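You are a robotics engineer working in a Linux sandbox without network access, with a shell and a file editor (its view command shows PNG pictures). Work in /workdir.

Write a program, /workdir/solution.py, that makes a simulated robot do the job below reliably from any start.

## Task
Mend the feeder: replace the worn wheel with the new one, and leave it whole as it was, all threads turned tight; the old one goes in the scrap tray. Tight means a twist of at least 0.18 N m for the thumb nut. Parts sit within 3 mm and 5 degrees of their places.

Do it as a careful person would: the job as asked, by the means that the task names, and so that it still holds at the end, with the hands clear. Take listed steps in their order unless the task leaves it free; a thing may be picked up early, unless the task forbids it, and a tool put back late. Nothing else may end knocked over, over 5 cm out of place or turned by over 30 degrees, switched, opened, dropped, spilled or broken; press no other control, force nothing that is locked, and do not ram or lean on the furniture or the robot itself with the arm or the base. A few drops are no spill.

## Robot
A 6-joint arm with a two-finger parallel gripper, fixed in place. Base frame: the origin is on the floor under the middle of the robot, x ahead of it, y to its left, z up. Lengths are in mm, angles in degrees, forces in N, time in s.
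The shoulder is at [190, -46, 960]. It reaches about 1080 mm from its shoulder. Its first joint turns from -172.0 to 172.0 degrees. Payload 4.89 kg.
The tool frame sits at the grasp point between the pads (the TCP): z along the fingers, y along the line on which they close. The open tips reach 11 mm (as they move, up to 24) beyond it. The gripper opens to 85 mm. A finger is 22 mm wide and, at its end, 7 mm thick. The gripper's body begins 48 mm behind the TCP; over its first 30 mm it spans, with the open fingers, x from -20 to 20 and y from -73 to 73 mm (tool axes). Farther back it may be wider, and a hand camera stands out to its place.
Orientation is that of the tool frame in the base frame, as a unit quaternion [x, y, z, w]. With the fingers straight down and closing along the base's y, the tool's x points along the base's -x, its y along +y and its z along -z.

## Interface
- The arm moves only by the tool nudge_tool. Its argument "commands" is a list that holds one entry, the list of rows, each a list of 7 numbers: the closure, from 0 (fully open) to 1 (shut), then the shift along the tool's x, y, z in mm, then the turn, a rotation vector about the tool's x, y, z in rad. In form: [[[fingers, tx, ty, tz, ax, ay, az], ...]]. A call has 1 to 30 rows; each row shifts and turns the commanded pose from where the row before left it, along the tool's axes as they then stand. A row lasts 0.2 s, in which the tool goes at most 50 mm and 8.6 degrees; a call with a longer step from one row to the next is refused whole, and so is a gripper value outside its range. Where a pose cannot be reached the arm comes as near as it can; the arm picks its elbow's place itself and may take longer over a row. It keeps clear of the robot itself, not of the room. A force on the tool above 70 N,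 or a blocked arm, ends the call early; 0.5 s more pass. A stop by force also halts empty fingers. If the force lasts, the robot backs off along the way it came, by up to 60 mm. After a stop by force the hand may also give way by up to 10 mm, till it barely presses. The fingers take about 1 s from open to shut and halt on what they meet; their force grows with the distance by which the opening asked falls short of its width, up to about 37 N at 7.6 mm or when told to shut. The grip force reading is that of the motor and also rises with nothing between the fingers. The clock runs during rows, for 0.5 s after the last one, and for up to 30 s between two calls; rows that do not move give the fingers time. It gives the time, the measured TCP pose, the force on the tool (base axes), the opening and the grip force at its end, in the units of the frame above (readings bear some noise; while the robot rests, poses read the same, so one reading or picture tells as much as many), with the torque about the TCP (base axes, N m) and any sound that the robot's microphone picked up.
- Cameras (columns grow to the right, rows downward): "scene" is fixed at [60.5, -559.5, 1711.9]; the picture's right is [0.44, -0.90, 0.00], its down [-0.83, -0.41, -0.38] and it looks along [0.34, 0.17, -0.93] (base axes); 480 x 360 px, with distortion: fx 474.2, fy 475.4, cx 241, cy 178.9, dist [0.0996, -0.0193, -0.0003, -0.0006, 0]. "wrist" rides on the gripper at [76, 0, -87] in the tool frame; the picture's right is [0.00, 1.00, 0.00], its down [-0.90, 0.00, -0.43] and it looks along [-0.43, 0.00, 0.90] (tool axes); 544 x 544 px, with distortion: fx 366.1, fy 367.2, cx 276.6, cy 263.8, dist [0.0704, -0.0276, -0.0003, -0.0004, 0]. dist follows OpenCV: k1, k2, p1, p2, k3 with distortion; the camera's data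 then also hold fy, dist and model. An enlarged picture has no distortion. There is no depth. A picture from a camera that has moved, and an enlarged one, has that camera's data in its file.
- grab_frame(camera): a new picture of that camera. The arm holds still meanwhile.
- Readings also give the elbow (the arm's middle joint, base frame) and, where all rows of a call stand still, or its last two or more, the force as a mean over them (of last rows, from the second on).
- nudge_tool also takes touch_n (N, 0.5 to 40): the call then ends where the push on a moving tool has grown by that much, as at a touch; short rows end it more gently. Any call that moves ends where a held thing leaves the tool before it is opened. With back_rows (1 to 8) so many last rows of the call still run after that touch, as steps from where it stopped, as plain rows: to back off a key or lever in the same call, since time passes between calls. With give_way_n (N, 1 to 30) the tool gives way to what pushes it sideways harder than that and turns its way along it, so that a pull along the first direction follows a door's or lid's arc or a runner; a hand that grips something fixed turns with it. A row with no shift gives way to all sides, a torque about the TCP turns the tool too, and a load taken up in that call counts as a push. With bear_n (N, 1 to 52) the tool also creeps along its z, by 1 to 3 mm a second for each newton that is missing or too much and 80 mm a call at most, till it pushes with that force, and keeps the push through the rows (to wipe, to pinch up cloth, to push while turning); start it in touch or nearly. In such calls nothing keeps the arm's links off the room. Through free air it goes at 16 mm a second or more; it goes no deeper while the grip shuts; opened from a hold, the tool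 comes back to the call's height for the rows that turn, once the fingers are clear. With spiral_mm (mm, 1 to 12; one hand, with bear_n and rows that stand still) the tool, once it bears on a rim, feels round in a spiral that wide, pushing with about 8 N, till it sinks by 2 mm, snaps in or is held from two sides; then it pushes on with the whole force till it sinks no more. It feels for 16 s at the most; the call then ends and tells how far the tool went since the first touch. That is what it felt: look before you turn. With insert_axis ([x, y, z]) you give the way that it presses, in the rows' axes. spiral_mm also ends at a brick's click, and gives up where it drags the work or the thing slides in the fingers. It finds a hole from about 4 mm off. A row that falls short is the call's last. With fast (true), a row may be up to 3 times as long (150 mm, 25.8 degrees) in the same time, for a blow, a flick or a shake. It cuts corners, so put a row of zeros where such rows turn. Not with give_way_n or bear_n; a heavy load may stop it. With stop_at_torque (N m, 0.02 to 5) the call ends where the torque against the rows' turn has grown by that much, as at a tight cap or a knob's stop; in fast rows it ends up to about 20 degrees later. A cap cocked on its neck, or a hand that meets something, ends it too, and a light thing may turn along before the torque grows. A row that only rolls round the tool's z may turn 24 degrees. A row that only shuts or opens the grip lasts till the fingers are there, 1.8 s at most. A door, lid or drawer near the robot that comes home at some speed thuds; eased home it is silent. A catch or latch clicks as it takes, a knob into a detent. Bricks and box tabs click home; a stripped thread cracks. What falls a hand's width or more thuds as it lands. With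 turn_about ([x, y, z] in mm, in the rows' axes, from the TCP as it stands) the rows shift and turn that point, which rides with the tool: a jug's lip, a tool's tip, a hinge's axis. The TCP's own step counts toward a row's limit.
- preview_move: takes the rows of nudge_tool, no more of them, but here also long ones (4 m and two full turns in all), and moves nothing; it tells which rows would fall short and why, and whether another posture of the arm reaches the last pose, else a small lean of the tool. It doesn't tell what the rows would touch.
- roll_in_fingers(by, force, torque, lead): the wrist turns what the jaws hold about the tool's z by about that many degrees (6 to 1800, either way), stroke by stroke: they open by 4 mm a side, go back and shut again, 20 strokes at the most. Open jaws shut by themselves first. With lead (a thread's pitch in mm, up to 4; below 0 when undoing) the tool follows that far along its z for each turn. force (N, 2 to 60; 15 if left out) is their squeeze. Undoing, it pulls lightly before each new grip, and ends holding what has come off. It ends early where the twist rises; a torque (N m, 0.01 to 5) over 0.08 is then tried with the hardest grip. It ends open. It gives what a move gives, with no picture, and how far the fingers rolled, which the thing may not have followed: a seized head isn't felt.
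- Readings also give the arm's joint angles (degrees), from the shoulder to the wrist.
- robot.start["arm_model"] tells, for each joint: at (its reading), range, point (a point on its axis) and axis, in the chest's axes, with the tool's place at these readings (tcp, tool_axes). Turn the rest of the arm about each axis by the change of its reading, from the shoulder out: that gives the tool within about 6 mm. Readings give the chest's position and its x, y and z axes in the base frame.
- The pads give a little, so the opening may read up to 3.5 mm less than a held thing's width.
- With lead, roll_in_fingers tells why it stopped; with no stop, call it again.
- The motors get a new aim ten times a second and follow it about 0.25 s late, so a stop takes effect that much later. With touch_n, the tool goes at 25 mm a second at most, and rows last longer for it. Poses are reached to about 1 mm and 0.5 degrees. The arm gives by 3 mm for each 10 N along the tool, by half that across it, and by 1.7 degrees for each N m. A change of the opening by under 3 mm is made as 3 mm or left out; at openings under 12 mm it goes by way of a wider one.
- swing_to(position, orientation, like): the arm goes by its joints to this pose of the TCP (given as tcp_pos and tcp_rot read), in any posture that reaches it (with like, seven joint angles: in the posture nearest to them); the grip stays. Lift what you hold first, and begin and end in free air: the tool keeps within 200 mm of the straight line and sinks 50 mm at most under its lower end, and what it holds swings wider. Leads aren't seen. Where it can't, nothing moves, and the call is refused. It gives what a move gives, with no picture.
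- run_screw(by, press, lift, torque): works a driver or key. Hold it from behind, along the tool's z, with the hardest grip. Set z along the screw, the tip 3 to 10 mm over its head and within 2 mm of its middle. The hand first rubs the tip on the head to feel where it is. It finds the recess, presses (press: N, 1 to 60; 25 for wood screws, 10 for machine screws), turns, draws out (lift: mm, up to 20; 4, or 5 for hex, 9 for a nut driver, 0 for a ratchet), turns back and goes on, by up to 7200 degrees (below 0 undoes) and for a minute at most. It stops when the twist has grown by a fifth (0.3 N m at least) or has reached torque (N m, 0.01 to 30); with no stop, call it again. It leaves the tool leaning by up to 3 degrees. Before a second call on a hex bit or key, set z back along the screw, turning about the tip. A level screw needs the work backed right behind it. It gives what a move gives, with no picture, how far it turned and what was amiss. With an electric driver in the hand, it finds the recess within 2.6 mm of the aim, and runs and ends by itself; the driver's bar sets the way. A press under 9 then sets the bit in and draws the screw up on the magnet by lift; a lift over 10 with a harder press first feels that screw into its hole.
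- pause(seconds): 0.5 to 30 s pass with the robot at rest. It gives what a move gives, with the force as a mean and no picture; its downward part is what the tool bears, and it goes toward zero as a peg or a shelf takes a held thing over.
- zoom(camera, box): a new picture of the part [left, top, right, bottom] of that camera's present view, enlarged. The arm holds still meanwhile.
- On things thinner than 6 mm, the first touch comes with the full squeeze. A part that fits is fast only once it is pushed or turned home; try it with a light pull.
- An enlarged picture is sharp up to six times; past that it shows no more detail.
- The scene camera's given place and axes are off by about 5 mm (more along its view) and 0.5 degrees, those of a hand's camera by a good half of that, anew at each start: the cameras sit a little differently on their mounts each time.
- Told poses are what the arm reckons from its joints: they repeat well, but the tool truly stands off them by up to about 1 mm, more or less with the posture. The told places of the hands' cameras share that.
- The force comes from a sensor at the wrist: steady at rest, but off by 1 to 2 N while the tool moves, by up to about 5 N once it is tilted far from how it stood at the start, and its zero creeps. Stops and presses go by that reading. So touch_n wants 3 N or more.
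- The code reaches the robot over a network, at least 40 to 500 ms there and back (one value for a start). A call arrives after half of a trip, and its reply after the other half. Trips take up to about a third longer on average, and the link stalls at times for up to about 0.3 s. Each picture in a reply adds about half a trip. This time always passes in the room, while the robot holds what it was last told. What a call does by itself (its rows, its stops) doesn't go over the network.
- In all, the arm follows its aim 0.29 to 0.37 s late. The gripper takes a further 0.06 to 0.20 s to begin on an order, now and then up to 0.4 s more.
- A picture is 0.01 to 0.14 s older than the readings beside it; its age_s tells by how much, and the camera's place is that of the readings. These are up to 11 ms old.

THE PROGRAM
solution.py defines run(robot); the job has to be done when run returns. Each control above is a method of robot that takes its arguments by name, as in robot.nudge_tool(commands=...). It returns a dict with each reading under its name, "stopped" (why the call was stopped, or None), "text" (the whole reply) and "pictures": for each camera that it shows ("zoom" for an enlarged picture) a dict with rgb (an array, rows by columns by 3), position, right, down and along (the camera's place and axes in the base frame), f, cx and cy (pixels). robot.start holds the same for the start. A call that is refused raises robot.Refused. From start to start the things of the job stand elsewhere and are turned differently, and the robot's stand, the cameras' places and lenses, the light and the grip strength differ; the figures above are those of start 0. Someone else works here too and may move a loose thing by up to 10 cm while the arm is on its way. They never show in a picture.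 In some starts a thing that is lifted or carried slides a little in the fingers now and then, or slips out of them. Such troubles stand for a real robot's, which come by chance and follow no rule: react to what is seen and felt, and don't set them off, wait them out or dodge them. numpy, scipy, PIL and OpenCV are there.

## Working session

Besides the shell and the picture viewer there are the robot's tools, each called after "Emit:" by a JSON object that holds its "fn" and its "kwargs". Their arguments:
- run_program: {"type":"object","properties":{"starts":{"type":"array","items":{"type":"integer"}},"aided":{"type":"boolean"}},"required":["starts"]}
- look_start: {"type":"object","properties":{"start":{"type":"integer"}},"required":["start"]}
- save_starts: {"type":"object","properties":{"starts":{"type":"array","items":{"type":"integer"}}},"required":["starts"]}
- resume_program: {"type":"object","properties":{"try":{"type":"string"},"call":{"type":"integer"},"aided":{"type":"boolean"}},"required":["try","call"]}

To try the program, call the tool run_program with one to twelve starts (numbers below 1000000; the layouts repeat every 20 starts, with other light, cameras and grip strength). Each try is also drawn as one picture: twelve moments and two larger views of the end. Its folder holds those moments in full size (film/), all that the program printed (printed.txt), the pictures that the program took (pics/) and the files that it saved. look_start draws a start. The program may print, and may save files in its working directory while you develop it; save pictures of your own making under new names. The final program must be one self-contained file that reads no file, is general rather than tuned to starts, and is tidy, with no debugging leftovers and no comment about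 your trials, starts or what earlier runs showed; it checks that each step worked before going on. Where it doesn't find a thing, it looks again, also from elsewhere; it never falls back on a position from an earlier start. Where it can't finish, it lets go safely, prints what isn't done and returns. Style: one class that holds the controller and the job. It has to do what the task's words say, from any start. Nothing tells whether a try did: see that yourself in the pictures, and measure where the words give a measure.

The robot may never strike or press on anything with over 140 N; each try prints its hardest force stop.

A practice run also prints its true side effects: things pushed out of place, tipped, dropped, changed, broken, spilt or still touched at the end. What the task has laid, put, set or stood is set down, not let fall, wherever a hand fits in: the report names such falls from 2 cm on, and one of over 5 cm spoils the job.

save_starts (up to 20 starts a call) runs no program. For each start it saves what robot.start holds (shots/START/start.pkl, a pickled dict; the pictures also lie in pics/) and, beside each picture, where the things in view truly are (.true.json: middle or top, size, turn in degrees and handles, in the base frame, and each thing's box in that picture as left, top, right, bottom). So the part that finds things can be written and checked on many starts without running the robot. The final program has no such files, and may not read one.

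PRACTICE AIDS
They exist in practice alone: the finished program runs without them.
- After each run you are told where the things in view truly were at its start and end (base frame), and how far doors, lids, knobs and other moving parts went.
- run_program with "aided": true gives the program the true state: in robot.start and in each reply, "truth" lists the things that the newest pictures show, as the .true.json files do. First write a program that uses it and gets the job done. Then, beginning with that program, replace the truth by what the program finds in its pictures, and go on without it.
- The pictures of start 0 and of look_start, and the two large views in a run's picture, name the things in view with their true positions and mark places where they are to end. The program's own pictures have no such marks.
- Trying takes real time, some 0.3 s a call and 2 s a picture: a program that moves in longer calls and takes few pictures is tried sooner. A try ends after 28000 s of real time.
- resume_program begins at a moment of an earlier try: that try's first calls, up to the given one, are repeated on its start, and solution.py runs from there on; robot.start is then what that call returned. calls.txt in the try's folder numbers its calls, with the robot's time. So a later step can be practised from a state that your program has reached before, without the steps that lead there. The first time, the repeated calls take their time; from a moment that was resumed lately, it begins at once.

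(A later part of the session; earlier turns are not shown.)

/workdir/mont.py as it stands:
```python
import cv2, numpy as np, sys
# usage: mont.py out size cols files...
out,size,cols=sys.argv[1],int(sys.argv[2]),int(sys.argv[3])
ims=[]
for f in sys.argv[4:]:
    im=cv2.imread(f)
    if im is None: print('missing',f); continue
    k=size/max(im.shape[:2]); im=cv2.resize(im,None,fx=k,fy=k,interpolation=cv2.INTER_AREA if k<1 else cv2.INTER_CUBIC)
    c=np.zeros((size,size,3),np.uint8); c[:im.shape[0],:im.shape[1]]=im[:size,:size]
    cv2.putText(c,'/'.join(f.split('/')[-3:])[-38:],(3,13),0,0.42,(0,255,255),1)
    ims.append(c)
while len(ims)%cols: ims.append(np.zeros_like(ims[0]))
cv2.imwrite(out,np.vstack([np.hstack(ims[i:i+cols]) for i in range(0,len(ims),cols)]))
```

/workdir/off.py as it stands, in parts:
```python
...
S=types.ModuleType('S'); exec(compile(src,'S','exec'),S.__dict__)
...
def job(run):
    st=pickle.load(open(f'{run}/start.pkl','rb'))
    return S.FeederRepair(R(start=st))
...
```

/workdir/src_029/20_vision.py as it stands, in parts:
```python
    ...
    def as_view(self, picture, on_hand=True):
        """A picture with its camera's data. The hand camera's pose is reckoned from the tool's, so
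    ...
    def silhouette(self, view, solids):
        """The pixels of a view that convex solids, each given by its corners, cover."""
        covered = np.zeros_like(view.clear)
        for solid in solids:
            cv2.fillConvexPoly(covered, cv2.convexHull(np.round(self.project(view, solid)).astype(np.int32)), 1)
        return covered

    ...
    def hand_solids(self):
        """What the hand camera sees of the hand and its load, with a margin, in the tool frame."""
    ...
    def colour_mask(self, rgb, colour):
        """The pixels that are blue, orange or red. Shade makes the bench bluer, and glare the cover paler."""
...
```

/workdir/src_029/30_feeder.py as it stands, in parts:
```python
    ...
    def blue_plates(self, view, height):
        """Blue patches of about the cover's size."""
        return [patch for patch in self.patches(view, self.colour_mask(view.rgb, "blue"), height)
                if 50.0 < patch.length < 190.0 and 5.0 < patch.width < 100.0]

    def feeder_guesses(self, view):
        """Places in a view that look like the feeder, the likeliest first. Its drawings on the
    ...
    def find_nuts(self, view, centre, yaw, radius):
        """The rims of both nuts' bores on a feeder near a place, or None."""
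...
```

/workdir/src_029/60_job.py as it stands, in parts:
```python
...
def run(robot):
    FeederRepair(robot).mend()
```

View /workdir/m.png

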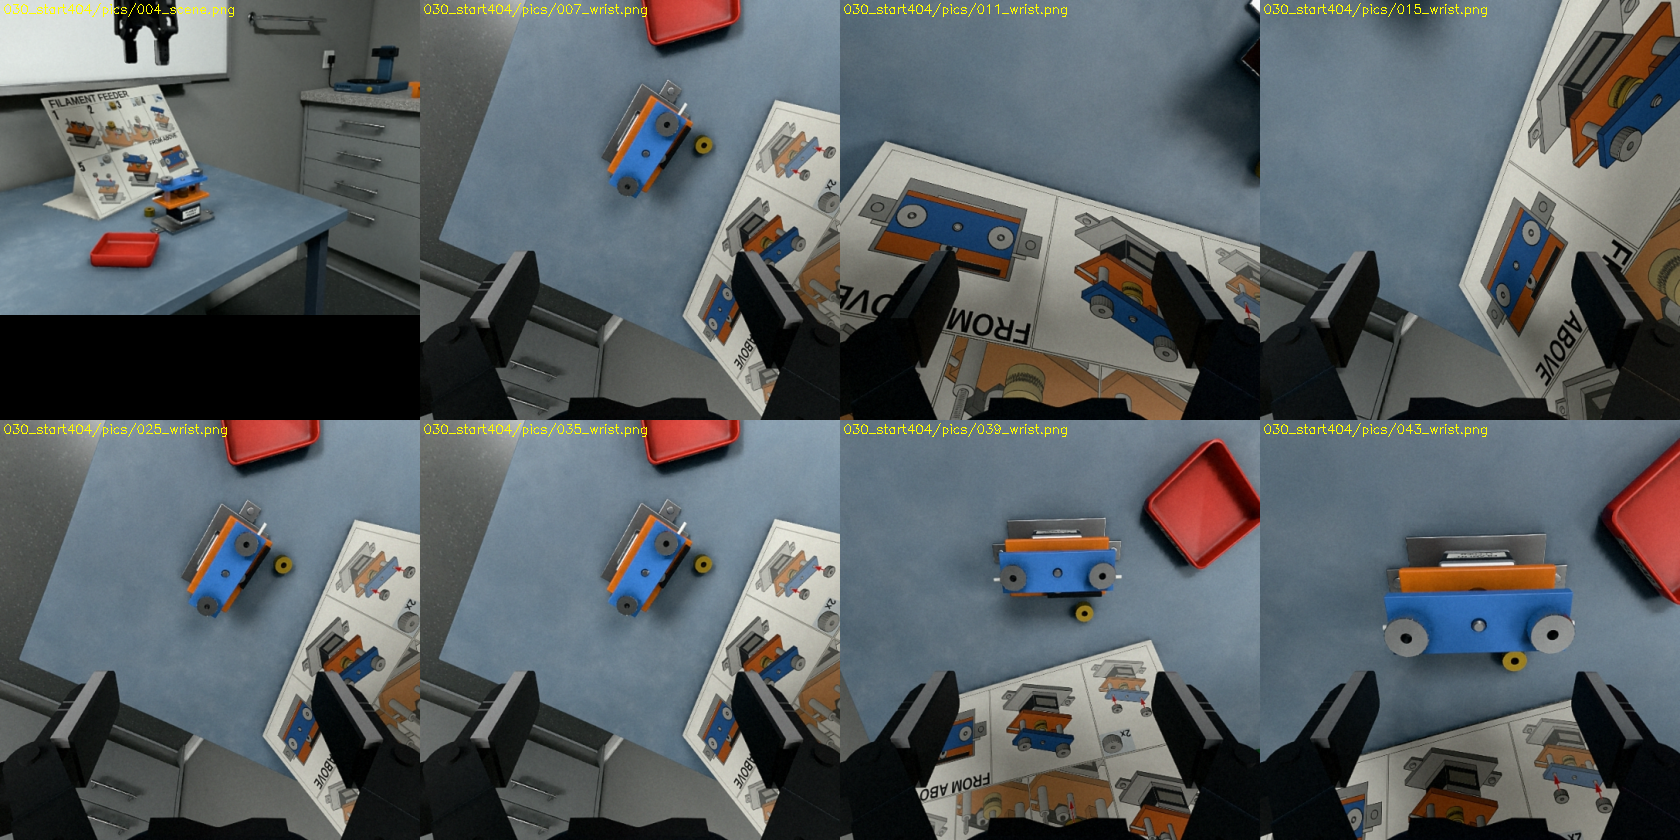

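Emit:
{"fn": "save_starts", "kwargs": {"starts": [400,401,402,403,404,405,406,407,408,409]}}

```text
shots/400: start.pkl, pics/000_scene.true.json, pics/000_wrist.true.json
shots/401: start.pkl, pics/000_scene.true.json, pics/000_wrist.true.json
shots/402: start.pkl, pics/000_scene.true.json, pics/000_wrist.true.json
shots/403: start.pkl, pics/000_scene.true.json, pics/000_wrist.true.json
shots/404: start.pkl, pics/000_scene.true.json, pics/000_wrist.true.json
shots/405: start.pkl, pics/000_scene.true.json, pics/000_wrist.true.json
shots/406: start.pkl, pics/000_scene.true.json, pics/000_wrist.true.json
shots/407: start.pkl, pics/000_scene.true.json, pics/000_wrist.true.json
shots/408: start.pkl, pics/000_scene.true.json, pics/000_wrist.true.json
shots/409: start.pkl, pics/000_scene.true.json, pics/000_wrist.true.json
```

```bash
cd /workdir && python3 - <<'EOF'
import json,glob,numpy as np
for f in sorted(glob.glob('runs/030_start405/pics/*.json'),key=lambda f:int(f.split('/')[-1].split('_')[0])):
    d=json.load(open(f))
    if 'wrist' in f: print(f.split('/')[-1][:-5],d['position'],np.round(d['along'],2).tolist())
EOF
```

```text
000_wrist [402.5, -339.7, 1162.9] [0.43, 0.0, -0.9]
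007_wrist [539.4, -559.2, 1164.5] [0.3, -0.35, -0.89]
011_wrist [370.0, -633.9, 1111.1] [0.43, 0.02, -0.9]
016_wrist [369.8, -632.7, 996.8] [0.43, 0.01, -0.9]
020_wrist [443.6, -555.2, 1000.6] [0.01, -0.43, -0.9]
023_wrist [503.1, -580.1, 1051.6] [-0.32, -0.29, -0.9]
028_wrist [449.9, -707.5, 1001.7] [-0.02, 0.43, -0.9]
042_wrist [414.4, -565.2, 1166.7] [0.23, -0.37, -0.9]
045_wrist [313.5, -561.1, 1167.4] [0.18, -0.39, -0.9]
049_wrist [366.6, -400.3, 1167.4] [0.26, -0.34, -0.9]
053_wrist [478.9, -568.4, 1166.5] [0.26, -0.35, -0.9]
057_wrist [361.0, -680.5, 1162.2] [0.2, -0.44, -0.87]
060_wrist [314.1, -560.1, 1166.2] [0.18, -0.4, -0.9]
064_wrist [393.6, -674.4, 1016.5] [0.19, -0.39, -0.9]
122_wrist [452.1, -664.8, 972.9] [0.01, 0.43, -0.9]
129_wrist [458.9, -507.5, 1017.3] [0.27, -0.34, -0.9]
134_wrist [458.7, -507.4, 1167.0] [0.27, -0.34, -0.9]
137_wrist [227.9, -598.4, 1017.9] [0.12, -0.41, -0.9]
143_wrist [470.5, -567.3, 1046.1] [0.25, -0.35, -0.9]
154_wrist [313.8, -561.8, 1167.4] [0.18, -0.39, -0.9]
157_wrist [406.1, -496.4, 1017.5] [0.25, -0.35, -0.91]
163_wrist [439.3, -469.5, 1016.8] [0.27, -0.33, -0.9]
168_wrist [452.7, -461.9, 1017.7] [0.27, -0.33, -0.91]
173_wrist [474.2, -447.6, 1017.1] [0.3, -0.32, -0.9]
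179_wrist [367.0, -400.5, 1166.9] [0.26, -0.33, -0.9]
182_wrist [525.3, -533.9, 1017.5] [-0.42, -0.11, -0.9]
188_wrist [228.6, -733.4, 1018.1] [0.1, -0.42, -0.9]
194_wrist [479.8, -567.0, 1166.0] [0.26, -0.35, -0.9]
197_wrist [557.4, -537.2, 1017.0] [0.3, -0.32, -0.9]
211_wrist [572.5, -559.6, 880.5] [-0.09, -0.42, -0.9]
219_wrist [508.4, -579.8, 1017.2] [0.26, -0.34, -0.9]
222_wrist [508.4, -579.8, 1017.2] [0.26, -0.34, -0.9]
225_wrist [509.7, -581.3, 1017.1] [0.26, -0.34, -0.9]
238_wrist [466.0, -766.8, 899.0] [0.47, 0.09, -0.88]
252_wrist [465.7, -695.0, 1017.0] [0.22, -0.37, -0.9]
255_wrist [465.7, -695.1, 1017.0] [0.22, -0.37, -0.9]
258_wrist [463.5, -689.7, 1017.6] [0.22, -0.37, -0.9]
263_wrist [466.6, -693.8, 1016.7] [0.22, -0.37, -0.9]
310_wrist [449.3, -748.7, 973.1] [0.03, 0.43, -0.9]
314_wrist [615.4, -569.2, 878.3] [-0.39, -0.17, -0.9]
322_wrist [496.8, -540.3, 1017.0] [0.27, -0.34, -0.9]
332_wrist [454.1, -554.6, 970.4] [0.0, -0.43, -0.91]
336_wrist [335.2, -443.5, 875.7] [0.0, -0.43, -0.9]
343_wrist [299.1, -452.1, 1016.2] [0.2, -0.38, -0.9]
354_wrist [378.8, -630.7, 973.0] [0.43, 0.0, -0.9]
358_wrist [462.6, -525.6, 879.9] [0.4, -0.14, -0.91]
365_wrist [484.7, -492.7, 1016.8] [0.28, -0.32, -0.9]
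368_wrist [433.9, -415.9, 1016.7] [0.29, -0.32, -0.9]
379_wrist [378.4, -630.4, 976.6] [0.43, 0.0, -0.9]
382_wrist [411.7, -450.2, 892.2] [0.41, -0.14, -0.9]
390_wrist [433.5, -417.0, 1016.3] [0.29, -0.32, -0.9]
394_wrist [433.5, -417.2, 1018.2] [0.29, -0.32, -0.9]
397_wrist [432.9, -416.4, 1016.5] [0.29, -0.32, -0.9]
402_wrist [393.7, -675.5, 1018.0] [0.19, -0.38, -0.9]
405_wrist [393.9, -675.5, 1016.9] [0.19, -0.38, -0.9]
433_wrist [485.4, -492.2, 1017.3] [0.28, -0.33, -0.9]
436_wrist [484.1, -491.9, 1016.5] [0.28, -0.33, -0.9]
456_wrist [615.0, -643.5, 875.0] [-0.4, -0.15, -0.9]
464_wrist [499.9, -608.3, 1016.3] [0.25, -0.35, -0.9]
469_wrist [498.3, -609.4, 1017.3] [0.25, -0.35, -0.9]
472_wrist [499.6, -608.4, 1017.0] [0.25, -0.35, -0.9]
503_wrist [299.5, -451.7, 1016.6] [0.2, -0.38, -0.9]
506_wrist [298.8, -452.5, 1016.7] [0.2, -0.38, -0.9]
537_wrist [466.3, -694.3, 1017.4] [0.22, -0.37, -0.9]
541_wrist [465.4, -695.1, 1017.4] [0.22, -0.37, -0.9]
636_wrist [497.5, -541.4, 1017.1] [0.27, -0.33, -0.9]
639_wrist [498.2, -541.1, 1017.0] [0.27, -0.33, -0.9]
735_wrist [360.5, -564.1, 1167.7] [0.2, -0.38, -0.91]
```

View /workdir/runs/030_start405/film.png

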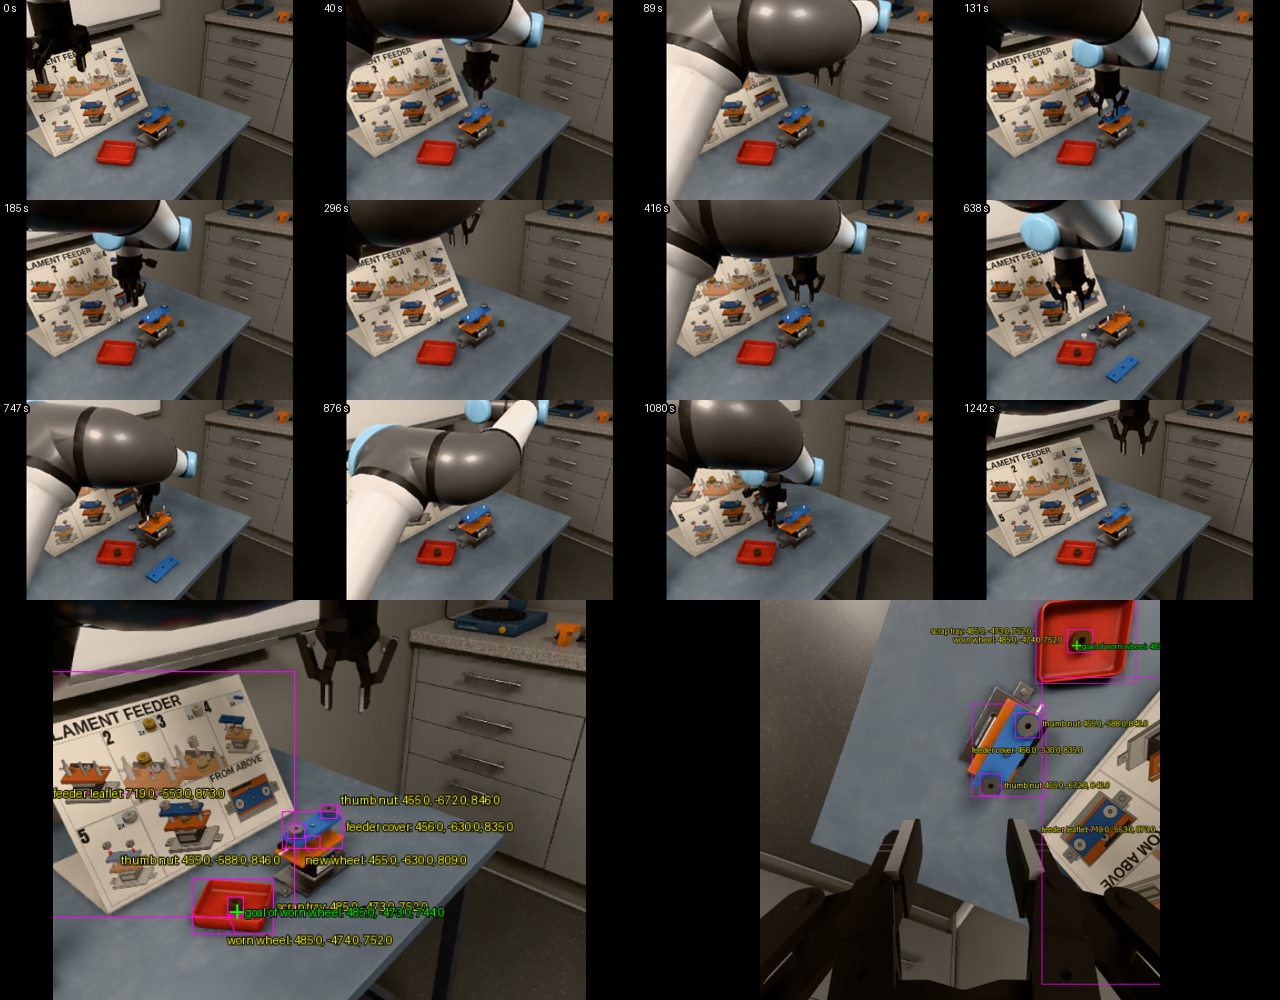

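```bash
cd /workdir && ls runs/030_start405/film; python3 - <<'EOF'
import cv2,glob,numpy as np
fs=sorted(glob.glob('runs/030_start405/film/*'))
a=cv2.imread(fs[0],0); print(a.shape)
for f in fs:
    b=cv2.imread(f,0)
    if b.shape!=a.shape: continue
    s=a.shape[1]/480
    x0,y0,x1,y1=[int(v*s) for v in (15,215,75,265)]
    r=cv2.phaseCorrelate(np.float32(a[y0:y1,x0:x1]),np.float32(b[y0:y1,x0:x1]))
    x0,y0,x1,y1=[int(v*s) for v in (165,150,215,200)]
    r2=cv2.phaseCorrelate(np.float32(a[y0:y1,x0:x1]),np.float32(b[y0:y1,x0:x1]))
    print(f,np.round(r[0],2),round(r[1],2),np.round(r2[0],2),round(r2[1],2))
EOF
P=runs/030_start405/pics; python3 mont.py m.png 330 5 $P/042_wrist.png $P/122_wrist.png $P/129_wrist.png $P/134_wrist.png $P/194_wrist.png $P/197_wrist.png $P/211_wrist.png $P/219_wrist.png $P/314_wrist.png $P/322_wrist.png $P/456_wrist.png $P/464_wrist.png $P/636_wrist.png $P/735_wrist.png
```

```text
00_0s.png
01_40s.png
02_89s.png
03_131s.png
04_185s.png
05_296s.png
06_416s.png
07_638s.png
08_747s.png
09_876s.png
10_1080s.png
11_1242s.png
(400, 640)
runs/030_start405/film/00_0s.png [0. 0.] 1.0 [0. 0.] 1.0
runs/030_start405/film/01_40s.png [0.02 0.03] 0.95 [-0.08 -0.04] 0.99
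runs/030_start405/film/02_89s.png [-0.07 -0.01] 0.59 [-0.07  0.04] 0.97
runs/030_start405/film/03_131s.png [0.02 0.05] 0.95 [ 0.11 -0.  ] 0.61
runs/030_start405/film/04_185s.png [-0.03  0.05] 0.96 [-0.43 -0.17] 0.7
runs/030_start405/film/05_296s.png [-0.02  0.02] 0.97 [-0.37 -0.28] 0.88
runs/030_start405/film/06_416s.png [-0.11  0.06] 0.89 [-0.75 -0.34] 0.81
runs/030_start405/film/07_638s.png [-0.07  0.05] 0.97 [-0.61 -0.54] 0.59
runs/030_start405/film/08_747s.png [-0.05 -0.1 ] 0.75 [-0.94 -0.59] 0.49
runs/030_start405/film/09_876s.png [-0.06  0.  ] 0.64 [-0.7  -0.59] 0.52
runs/030_start405/film/10_1080s.png [-0.13  0.1 ] 0.94 [-0.77 -0.77] 0.49
runs/030_start405/film/11_1242s.png [-0.1  0.1] 0.98 [-0.65 -0.47] 0.88
```

View /workdir/m.png

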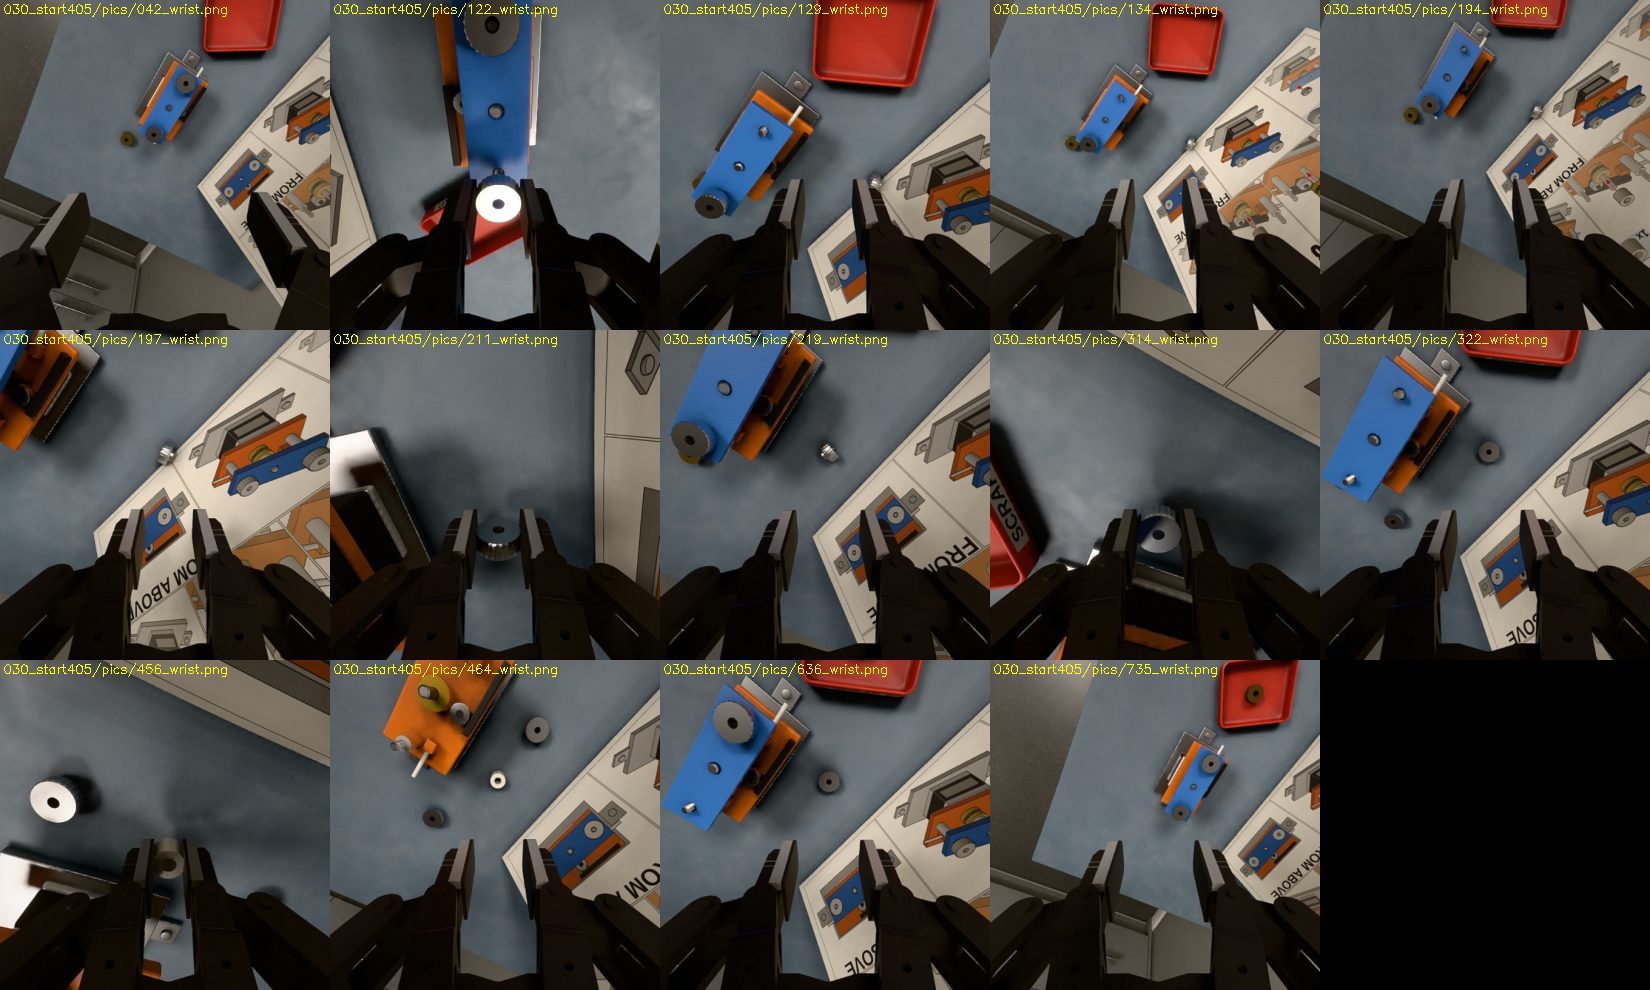

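```bash
cd /workdir && cat > t51.py <<'EOF'
from off import *
import json
def pview(j,f):
    d=json.load(open(f[:-3]+'json')); d['rgb']=cv2.imread(f)[...,::-1]
    v=j.as_view(d,False)
    # tool pose from camera
    w=j.robot.start['pictures']['wrist']; T0=S.Rotation.from_quat(j.robot.start['tcp_rot']).as_matrix()
    A0=np.array([w['right'],w['down'],w['along']]).T
    moved=v.axes@A0.T; v.tool=moved@T0; v.tcp=v.place-moved@(np.array(w['position'])-j.robot.start['tcp_pos']); v.on_hand=True
    v.clear-=j.silhouette(v,[v.tcp+so@v.tool.T for so in j.hand_solids()])
    return v
if __name__=='__main__':
    j=job('shots/404')
    for n in ('007','025','035'):
        v=pview(j,f'runs/030_start404/pics/{n}_wrist.png')
        print(n,[ (p.centre,round(p.length),round(p.width)) for p in j.blue_plates(v,839.)])
        for plate in j.feeder_guesses(v):
            fits=j.find_nuts(v,np.r_[plate.centre[:2],854.],plate.yaw,25.)
            print('  ',plate.centre,round(plate.length,1),round(plate.width,1),round(plate.yaw),fits and [(f.centre,round(f.share,2)) for f in fits])
EOF
python3 t51.py
```

```text
007 [(array([631.15, 354.66, 839.  ]), 111, 42), (array([781.19, 582.87, 839.  ]), 100, 30)]
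   [781.19 582.87 839.  ] 99.8 29.7 17 [(array([737.57, 559.3 , 855.16]), np.float64(0.54)), (array([821.43, 584.64, 855.07]), np.float64(0.58))]
   [631.15 354.66 839.  ] 111.3 41.5 180 [(array([677.49, 357.29, 840.56]), np.float64(0.96)), (array([590.35, 358.02, 840.19]), np.float64(1.0))]
025 [(array([631.15, 354.86, 839.  ]), 111, 41), (array([781.37, 582.93, 839.  ]), 100, 30)]
   [781.37 582.93 839.  ] 99.9 29.5 17 None
   [631.15 354.86 839.  ] 111.4 41.5 179 [(array([673.  , 355.11, 852.68]), np.float64(1.0)), (array([590.62, 358.67, 836.36]), np.float64(1.0))]
035 [(array([631.68, 354.91, 839.  ]), 112, 41), (array([781.56, 583.47, 839.  ]), 100, 30)]
   [781.56 583.47 839.  ] 100.2 30.0 17 None
   [631.68 354.91 839.  ] 111.5 41.4 179 [(array([673.58, 355.35, 852.31]), np.float64(1.0)), (array([590.48, 357.63, 842.  ]), np.float64(1.0))]
```

```bash
cd /workdir && ls runs | cut -c1-3 | uniq -c | tr '\n' ' '; nproc; cat > t52.py <<'EOF'
from off import *
from t51 import pview
import json
from multiprocessing import Pool
cv2.setNumThreads(1)
F={}
for r in glob.glob('runs/02[89]_*'):
    k=int(r.split('start')[1])%20
    if k in F: continue
    f=sorted(glob.glob(r+'/v*.pkl'),key=lambda f:int(f.split('/v')[-1][:-4]))[12]
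    F[k]=pickle.load(open(f,'rb'))['state']['feeder']['centre']
def files(r):
    out=[]
    for f in sorted(glob.glob(r+'/pics/*_wrist.png'),key=lambda f:int(f.split('/')[-1].split('_')[0])):
        n=int(f.split('/')[-1].split('_')[0])
        if n>(95 if '404' in r else 62): break
        if json.load(open(f[:-3]+'json'))['position'][2]>1140 and n>0: out.append(f)
    return out
def one(r):
    j=job('shots/404'); k=int(r.split('start')[1])%20; rows=[]
    for i,f in enumerate(files(r)):
        v=pview(j,f)
        orange=j.colour_mask(v.rgb,'orange')
        for rank,plate in enumerate(j.feeder_guesses(v)):
            real=np.linalg.norm((plate.centre-F[k])[:2])<40
            middle=plate.pixels.mean(0); size=112*v.focal[0]/np.linalg.norm(plate.centre-v.place)
            rr,cc=np.indices(orange.shape); d=np.hypot(cc-middle[0],rr-middle[1])/size
            ring=(d>.8)&(d<1.3); g=v.rgb.mean(2)
            paper=np.percentile(g[ring],35)/np.percentile(g,97)
            ring2=ring&(v.clear>0)
            paper2=np.percentile(g[ring2],35)/np.percentile(g,97)
            fits=None
            if abs(plate.length-112)<18:
                fits=j.find_nuts(v,np.r_[plate.centre[:2],854.],plate.yaw,25.)
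            rows.append(dict(f=f,i=i,rank=rank,real=real,L=plate.length,W=plate.width,paper=paper,paper2=paper2,bores=fits and [q.share for q in fits],off=np.linalg.norm((plate.centre-v.tcp)[:2])))
    return rows
if __name__=='__main__':
    runs=[r for r in sorted(glob.glob('runs/0*')) if int(r[5:8])>=23]
    with Pool(4) as p: rows=sum(p.map(one,runs),[])
    pickle.dump(rows,open('t52.pkl','wb'))
    print(len(runs),len(rows))
EOF
time python3 t52.py && python3 - <<'EOF'
import pickle,numpy as np
np.set_printoptions(suppress=True,precision=2,linewidth=200)
R=pickle.load(open('/workdir/t52.pkl','rb'))
q=[0,1,5,50,95,99,100]
for name,sel in (('real first view',[r for r in R if r['real'] and r['i']==0]),('real',[r for r in R if r['real'] and abs(r['L']-112)<18]),('fake',[r for r in R if not r['real']]),('fake of size',[r for r in R if not r['real'] and abs(r['L']-112)<18])):
    print(name,len(sel),'with fits',sum(bool(r['bores']) for r in sel))
    for k in ('L','W','paper','paper2','off'): print('  ',k,np.percentile([r[k] for r in sel],q))
    b=[min(r['bores']) for r in sel if r['bores']]
    if b: print('   bores',np.percentile(b,q))
for r in R:
    if not r['real'] and r['bores']: print(r)
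EOF
```

```text
     12 018       8 019       8 021      10 022      11 023       6 024       8 025      10 026      10 027      12 028      12 029      10 030 2
79 888
real first view 53 with fits 49
   L [ 60.27  66.96  93.02 112.45 114.53 115.71 116.15]
   W [40.09 40.09 40.15 41.19 43.4  47.02 50.67]
   paper [0.46 0.49 0.55 0.59 0.63 0.65 0.67]
   paper2 [0.46 0.49 0.55 0.59 0.63 0.66 0.67]
   off [  1.83   1.87   2.8    8.72 113.96 188.92 229.9 ]
   bores [0.62 0.73 0.9  1.   1.   1.   1.  ]
real 354 with fits 347
   L [ 95.94 101.74 109.49 112.95 117.16 118.7  121.54]
   W [39.35 39.96 40.24 42.19 46.26 46.78 50.67]
   paper [0.44 0.46 0.49 0.59 0.74 0.79 0.81]
   paper2 [0.46 0.48 0.51 0.59 0.75 0.8  0.82]
   off [  0.73   0.98   1.68  98.08 175.03 178.46 229.9 ]
   bores [0.46 0.74 0.88 1.   1.   1.   1.  ]
fake 483 with fits 9
   L [ 50.14  52.03  56.5   82.31  99.26 102.7  104.27]
   W [ 7.91 16.69 19.64 28.31 37.58 40.14 40.78]
   paper [0.04 0.19 0.39 0.48 0.59 0.64 0.69]
   paper2 [0.37 0.42 0.45 0.52 0.68 0.72 0.77]
   off [ 24.03  68.5  115.25 223.52 346.51 373.9  378.89]
   bores [0.23 0.24 0.28 0.46 0.71 0.76 0.77]
fake of size 92 with fits 9
   L [ 94.    94.01  94.39  96.93 102.7  103.12 104.27]
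   W [21.29 21.43 24.18 29.25 35.71 40.13 40.19]
   paper [0.32 0.33 0.41 0.47 0.52 0.55 0.63]
   paper2 [0.42 0.42 0.43 0.49 0.55 0.67 0.74]
   off [114.41 115.16 159.52 265.5  311.26 347.17 349.45]
   bores [0.23 0.24 0.28 0.46 0.71 0.76 0.77]
{'f': 'runs/024_start11/pics/050_wrist.png', 'i': 3, 'rank': 1, 'real': np.False_, 'L': 98.75997924804688, 'W': 32.418392181396484, 'paper': np.float32(0.41811177), 'paper2': np.float32(0.42581886), 'bores': [np.float64(0.5769230769230769), np.float64(0.34615384615384615)], 'off': np.float64(304.24481192497126)}
{'f': 'runs/028_start302/pics/048_wrist.png', 'i': 3, 'rank': 1, 'real': np.False_, 'L': 94.21224975585938, 'W': 31.21453094482422, 'paper': np.float32(0.44510978), 'paper2': np.float32(0.4750499), 'bores': [np.float64(0.5384615384615384), np.float64(0.4230769230769231)], 'off': np.float64(279.760384275495)}
{'f': 'runs/028_start304/pics/046_wrist.png', 'i': 2, 'rank': 0, 'real': np.False_, 'L': 101.5723648071289, 'W': 29.560298919677734, 'paper': np.float32(0.46718144), 'paper2': np.float32(0.515444), 'bores': [np.float64(0.7692307692307693), np.float64(0.8076923076923077)], 'off': np.float64(281.6310647089595)}
{'f': 'runs/029_start317/pics/040_wrist.png', 'i': 1, 'rank': 0, 'real': np.False_, 'L': 95.97269439697266, 'W': 29.3848819732666, 'paper': np.float32(0.4347826), 'paper2': np.float32(0.4746377), 'bores': [np.float64(0.6153846153846154), np.float64(0.46153846153846156)], 'off': np.float64(177.74470378657176)}
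{'f': 'runs/029_start317/pics/047_wrist.png', 'i': 3, 'rank': 1, 'real': np.False_, 'L': 103.01077270507812, 'W': 28.971797943115234, 'paper': np.float32(0.46180555), 'paper2': np.float32(0.46354166), 'bores': [np.float64(0.8076923076923077), np.float64(0.23076923076923078)], 'off': np.float64(297.68589691506946)}
{'f': 'runs/029_start317/pics/050_wrist.png', 'i': 4, 'rank': 1, 'real': np.False_, 'L': 94.52198028564453, 'W': 25.029237747192383, 'paper': np.float32(0.4523397), 'paper2': np.float32(0.4540728), 'bores': [np.float64(0.46153846153846156), np.float64(0.8461538461538461)], 'off': np.float64(119.68830760511393)}
{'f': 'runs/030_start403/pics/052_wrist.png', 'i': 4, 'rank': 1, 'real': np.False_, 'L': 97.3099594116211, 'W': 27.391624450683594, 'paper': np.float32(0.43773586), 'paper2': np.float32(0.45660374), 'bores': [np.float64(0.6153846153846154), np.float64(0.8461538461538461)], 'off': np.float64(227.02445753450215)}
{'f': 'runs/030_start404/pics/007_wrist.png', 'i': 0, 'rank': 0, 'real': np.False_, 'L': 99.8084716796875, 'W': 29.736988067626953, 'paper': np.float32(0.4903339), 'paper2': np.float32(0.55008787), 'bores': [np.float64(0.5384615384615384), np.float64(0.5769230769230769)], 'off': np.float64(290.9426706893489)}
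{'f': 'runs/030_start409/pics/047_wrist.png', 'i': 3, 'rank': 1, 'real': np.False_, 'L': 94.64738464355469, 'W': 40.12843704223633, 'paper': np.float32(0.45890412), 'paper2': np.float32(0.48116437), 'bores': [np.float64(0.5), np.float64(0.8461538461538461)], 'off': np.float64(346.94427039337074)}
real	1m16.846s
user	2m28.361s
sys	0m2.958s
```

```bash
cd /workdir && python3 - <<'EOF'
import pickle,numpy as np
R=pickle.load(open('/workdir/t52.pkl','rb'))
fs=[]
for r in R:
    if r['real'] and r['i']==0 and (not r['bores'] or min(r['bores'])<.9 or r['off']>40): print(r['f'],r['rank'],round(r['L']),round(r['W']),r['bores'] and np.round(r['bores'],2),round(r['off'])); fs.append(r['f'])
import subprocess; subprocess.run(['python3','mont.py','m.png','330','5']+fs[:10])
first={r['f'].split('/')[1] for r in R if r['i']==0 and r['real']}
allr={r['f'].split('/')[1] for r in R}
print(len(first),len(allr),sorted(allr-first))
EOF
```

```text
runs/023_start111/pics/007_wrist.png 2 73 41 None 97
runs/023_start114/pics/007_wrist.png 2 60 41 None 92
runs/023_start115/pics/007_wrist.png 0 103 51 None 230
runs/023_start116/pics/007_wrist.png 0 111 40 [1. 1.] 41
runs/025_start17/pics/007_wrist.png 0 112 43 [1. 1.] 93
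runs/028_start304/pics/008_wrist.png 1 79 43 None 151
runs/028_start305/pics/007_wrist.png 0 113 41 [0.85 1.  ] 9
runs/030_start403/pics/007_wrist.png 0 112 42 [0.88 1.  ] 11
runs/030_start405/pics/007_wrist.png 0 113 43 [1.   0.62] 140
53 59 ['023_start118', '024_start4', '024_start6', '025_start4', '028_start303', '030_start406']
```

View /workdir/m.png

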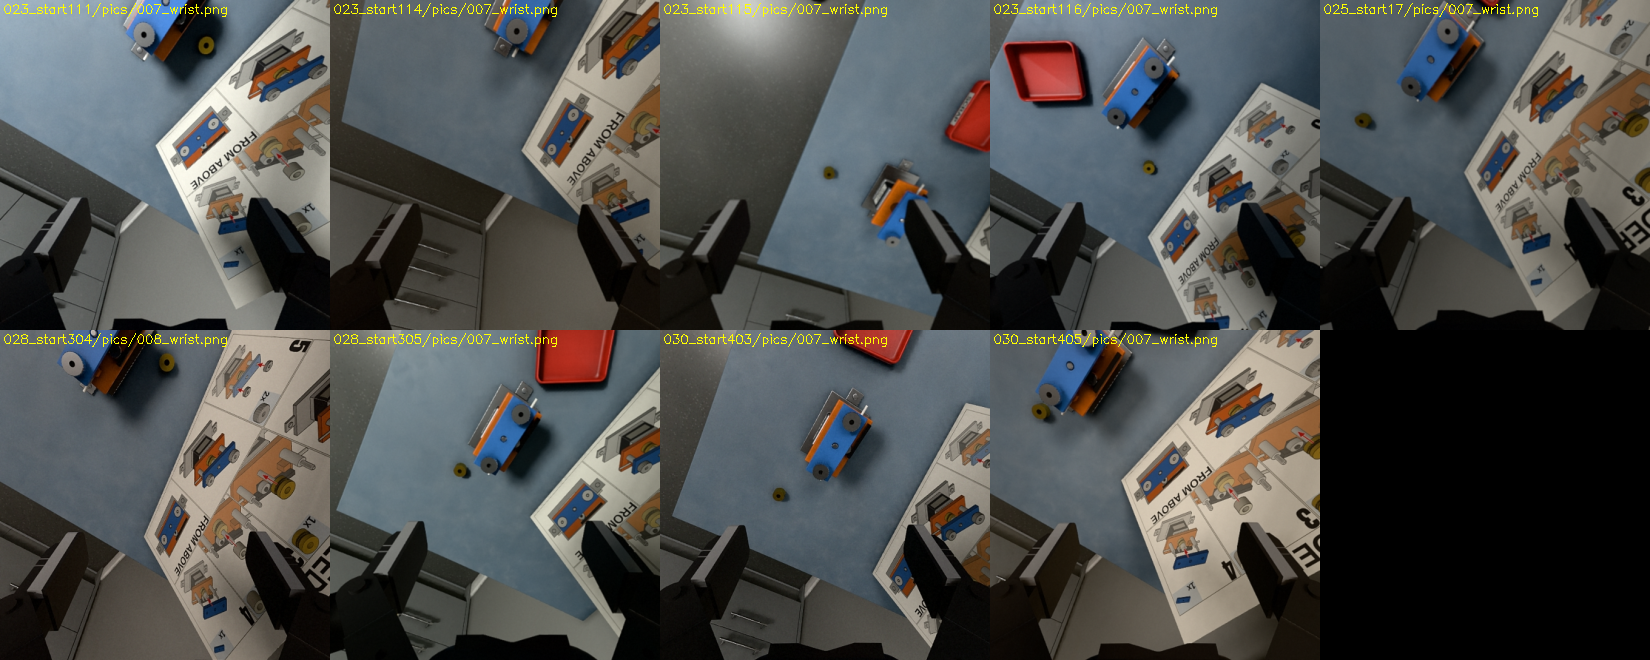

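```bash
cd /workdir && python3 - <<'EOF'
import pickle,numpy as np
np.set_printoptions(suppress=True,precision=3,linewidth=200)
R=pickle.load(open('/workdir/t52.pkl','rb'))
q=[0,1,5,50,95,99,100]
for name,sel in (('real',[r for r in R if r['real'] and abs(r['L']-112)<18]),('real above',[r for r in R if r['real'] and r['off']<35]),('fake',[r for r in R if not r['real'] and r['L']>85]),('fake near',[r for r in R if not r['real'] and r['off']<130 and r['L']>75])):
    print(name,len(sel),np.percentile([r['W']/r['L'] for r in sel],q),np.percentile([r['L'] for r in sel],q),np.percentile([min(r['bores']) if r['bores'] else 0 for r in sel],q))
for r in R:
    if not r['real'] and r['off']<130 and r['L']>75: print(r['f'],round(r['L']),round(r['W']),round(r['off']))
EOF
```

```text
real 354 [0.355 0.358 0.359 0.371 0.405 0.423 0.494] [ 95.94  101.742 109.491 112.949 117.16  118.697 121.541] [0.    0.    0.885 1.    1.    1.    1.   ]
real above 116 [0.358 0.36  0.362 0.367 0.381 0.383 0.384] [109.472 109.59  110.277 112.487 115.751 116.917 117.194] [0.846 0.852 0.913 1.    1.    1.    1.   ]
fake 203 [0.185 0.198 0.24  0.305 0.396 0.424 0.441] [ 85.083  85.103  85.454  93.356 101.263 102.974 104.272] [0.    0.    0.    0.    0.    0.538 0.769]
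fake near 55 [0.201 0.205 0.219 0.255 0.323 0.325 0.325] [76.866 76.925 77.311 85.137 93.733 95.669 95.71 ] [0.    0.    0.    0.    0.    0.212 0.462]
runs/023_start111/pics/007_wrist.png 87 25 78
runs/023_start111/pics/011_wrist.png 81 17 24
runs/023_start111/pics/054_wrist.png 91 25 125
runs/023_start111/pics/054_wrist.png 82 20 122
runs/023_start113/pics/052_wrist.png 77 20 121
runs/023_start114/pics/007_wrist.png 90 26 118
runs/023_start114/pics/056_wrist.png 80 19 87
runs/023_start115/pics/011_wrist.png 77 16 34
runs/023_start117/pics/052_wrist.png 93 24 122
runs/023_start117/pics/052_wrist.png 83 20 126
runs/023_start118/pics/007_wrist.png 86 25 70
runs/024_start1/pics/051_wrist.png 84 27 125
runs/024_start11/pics/054_wrist.png 92 25 123
runs/024_start11/pics/054_wrist.png 82 21 122
runs/024_start13/pics/052_wrist.png 77 20 116
runs/024_start4/pics/007_wrist.png 96 22 115
runs/024_start4/pics/007_wrist.png 83 18 88
runs/025_start1/pics/050_wrist.png 84 27 126
runs/025_start11/pics/054_wrist.png 92 25 123
runs/025_start11/pics/054_wrist.png 82 21 123
runs/025_start13/pics/052_wrist.png 77 20 115
runs/025_start17/pics/007_wrist.png 91 22 107
runs/025_start17/pics/007_wrist.png 80 18 103
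runs/025_start17/pics/052_wrist.png 91 24 118
runs/025_start17/pics/052_wrist.png 81 19 127
runs/025_start4/pics/007_wrist.png 96 21 114
runs/025_start4/pics/007_wrist.png 82 18 88
runs/028_start300/pics/007_wrist.png 85 26 109
runs/028_start300/pics/040_wrist.png 86 25 97
runs/028_start300/pics/050_wrist.png 86 21 35
runs/028_start301/pics/051_wrist.png 85 28 127
runs/028_start302/pics/052_wrist.png 87 25 118
runs/028_start303/pics/008_wrist.png 93 23 120
runs/028_start303/pics/008_wrist.png 81 20 108
runs/028_start304/pics/008_wrist.png 79 19 86
runs/028_start305/pics/051_wrist.png 88 26 110
runs/028_start311/pics/052_wrist.png 90 24 124
runs/028_start311/pics/052_wrist.png 80 20 120
runs/029_start311/pics/052_wrist.png 91 25 124
runs/029_start311/pics/052_wrist.png 81 20 120
runs/029_start313/pics/054_wrist.png 79 21 116
runs/029_start314/pics/052_wrist.png 80 19 83
runs/029_start317/pics/050_wrist.png 95 25 120
runs/029_start331/pics/054_wrist.png 92 25 130
runs/029_start331/pics/054_wrist.png 81 20 122
runs/030_start400/pics/007_wrist.png 85 25 103
runs/030_start400/pics/040_wrist.png 85 24 96
runs/030_start400/pics/050_wrist.png 85 21 35
runs/030_start401/pics/053_wrist.png 85 28 128
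runs/030_start402/pics/052_wrist.png 91 27 124
runs/030_start405/pics/007_wrist.png 89 22 61
runs/030_start405/pics/007_wrist.png 84 18 120
runs/030_start405/pics/053_wrist.png 89 26 108
runs/030_start406/pics/007_wrist.png 91 21 115
runs/030_start406/pics/007_wrist.png 78 18 91
```

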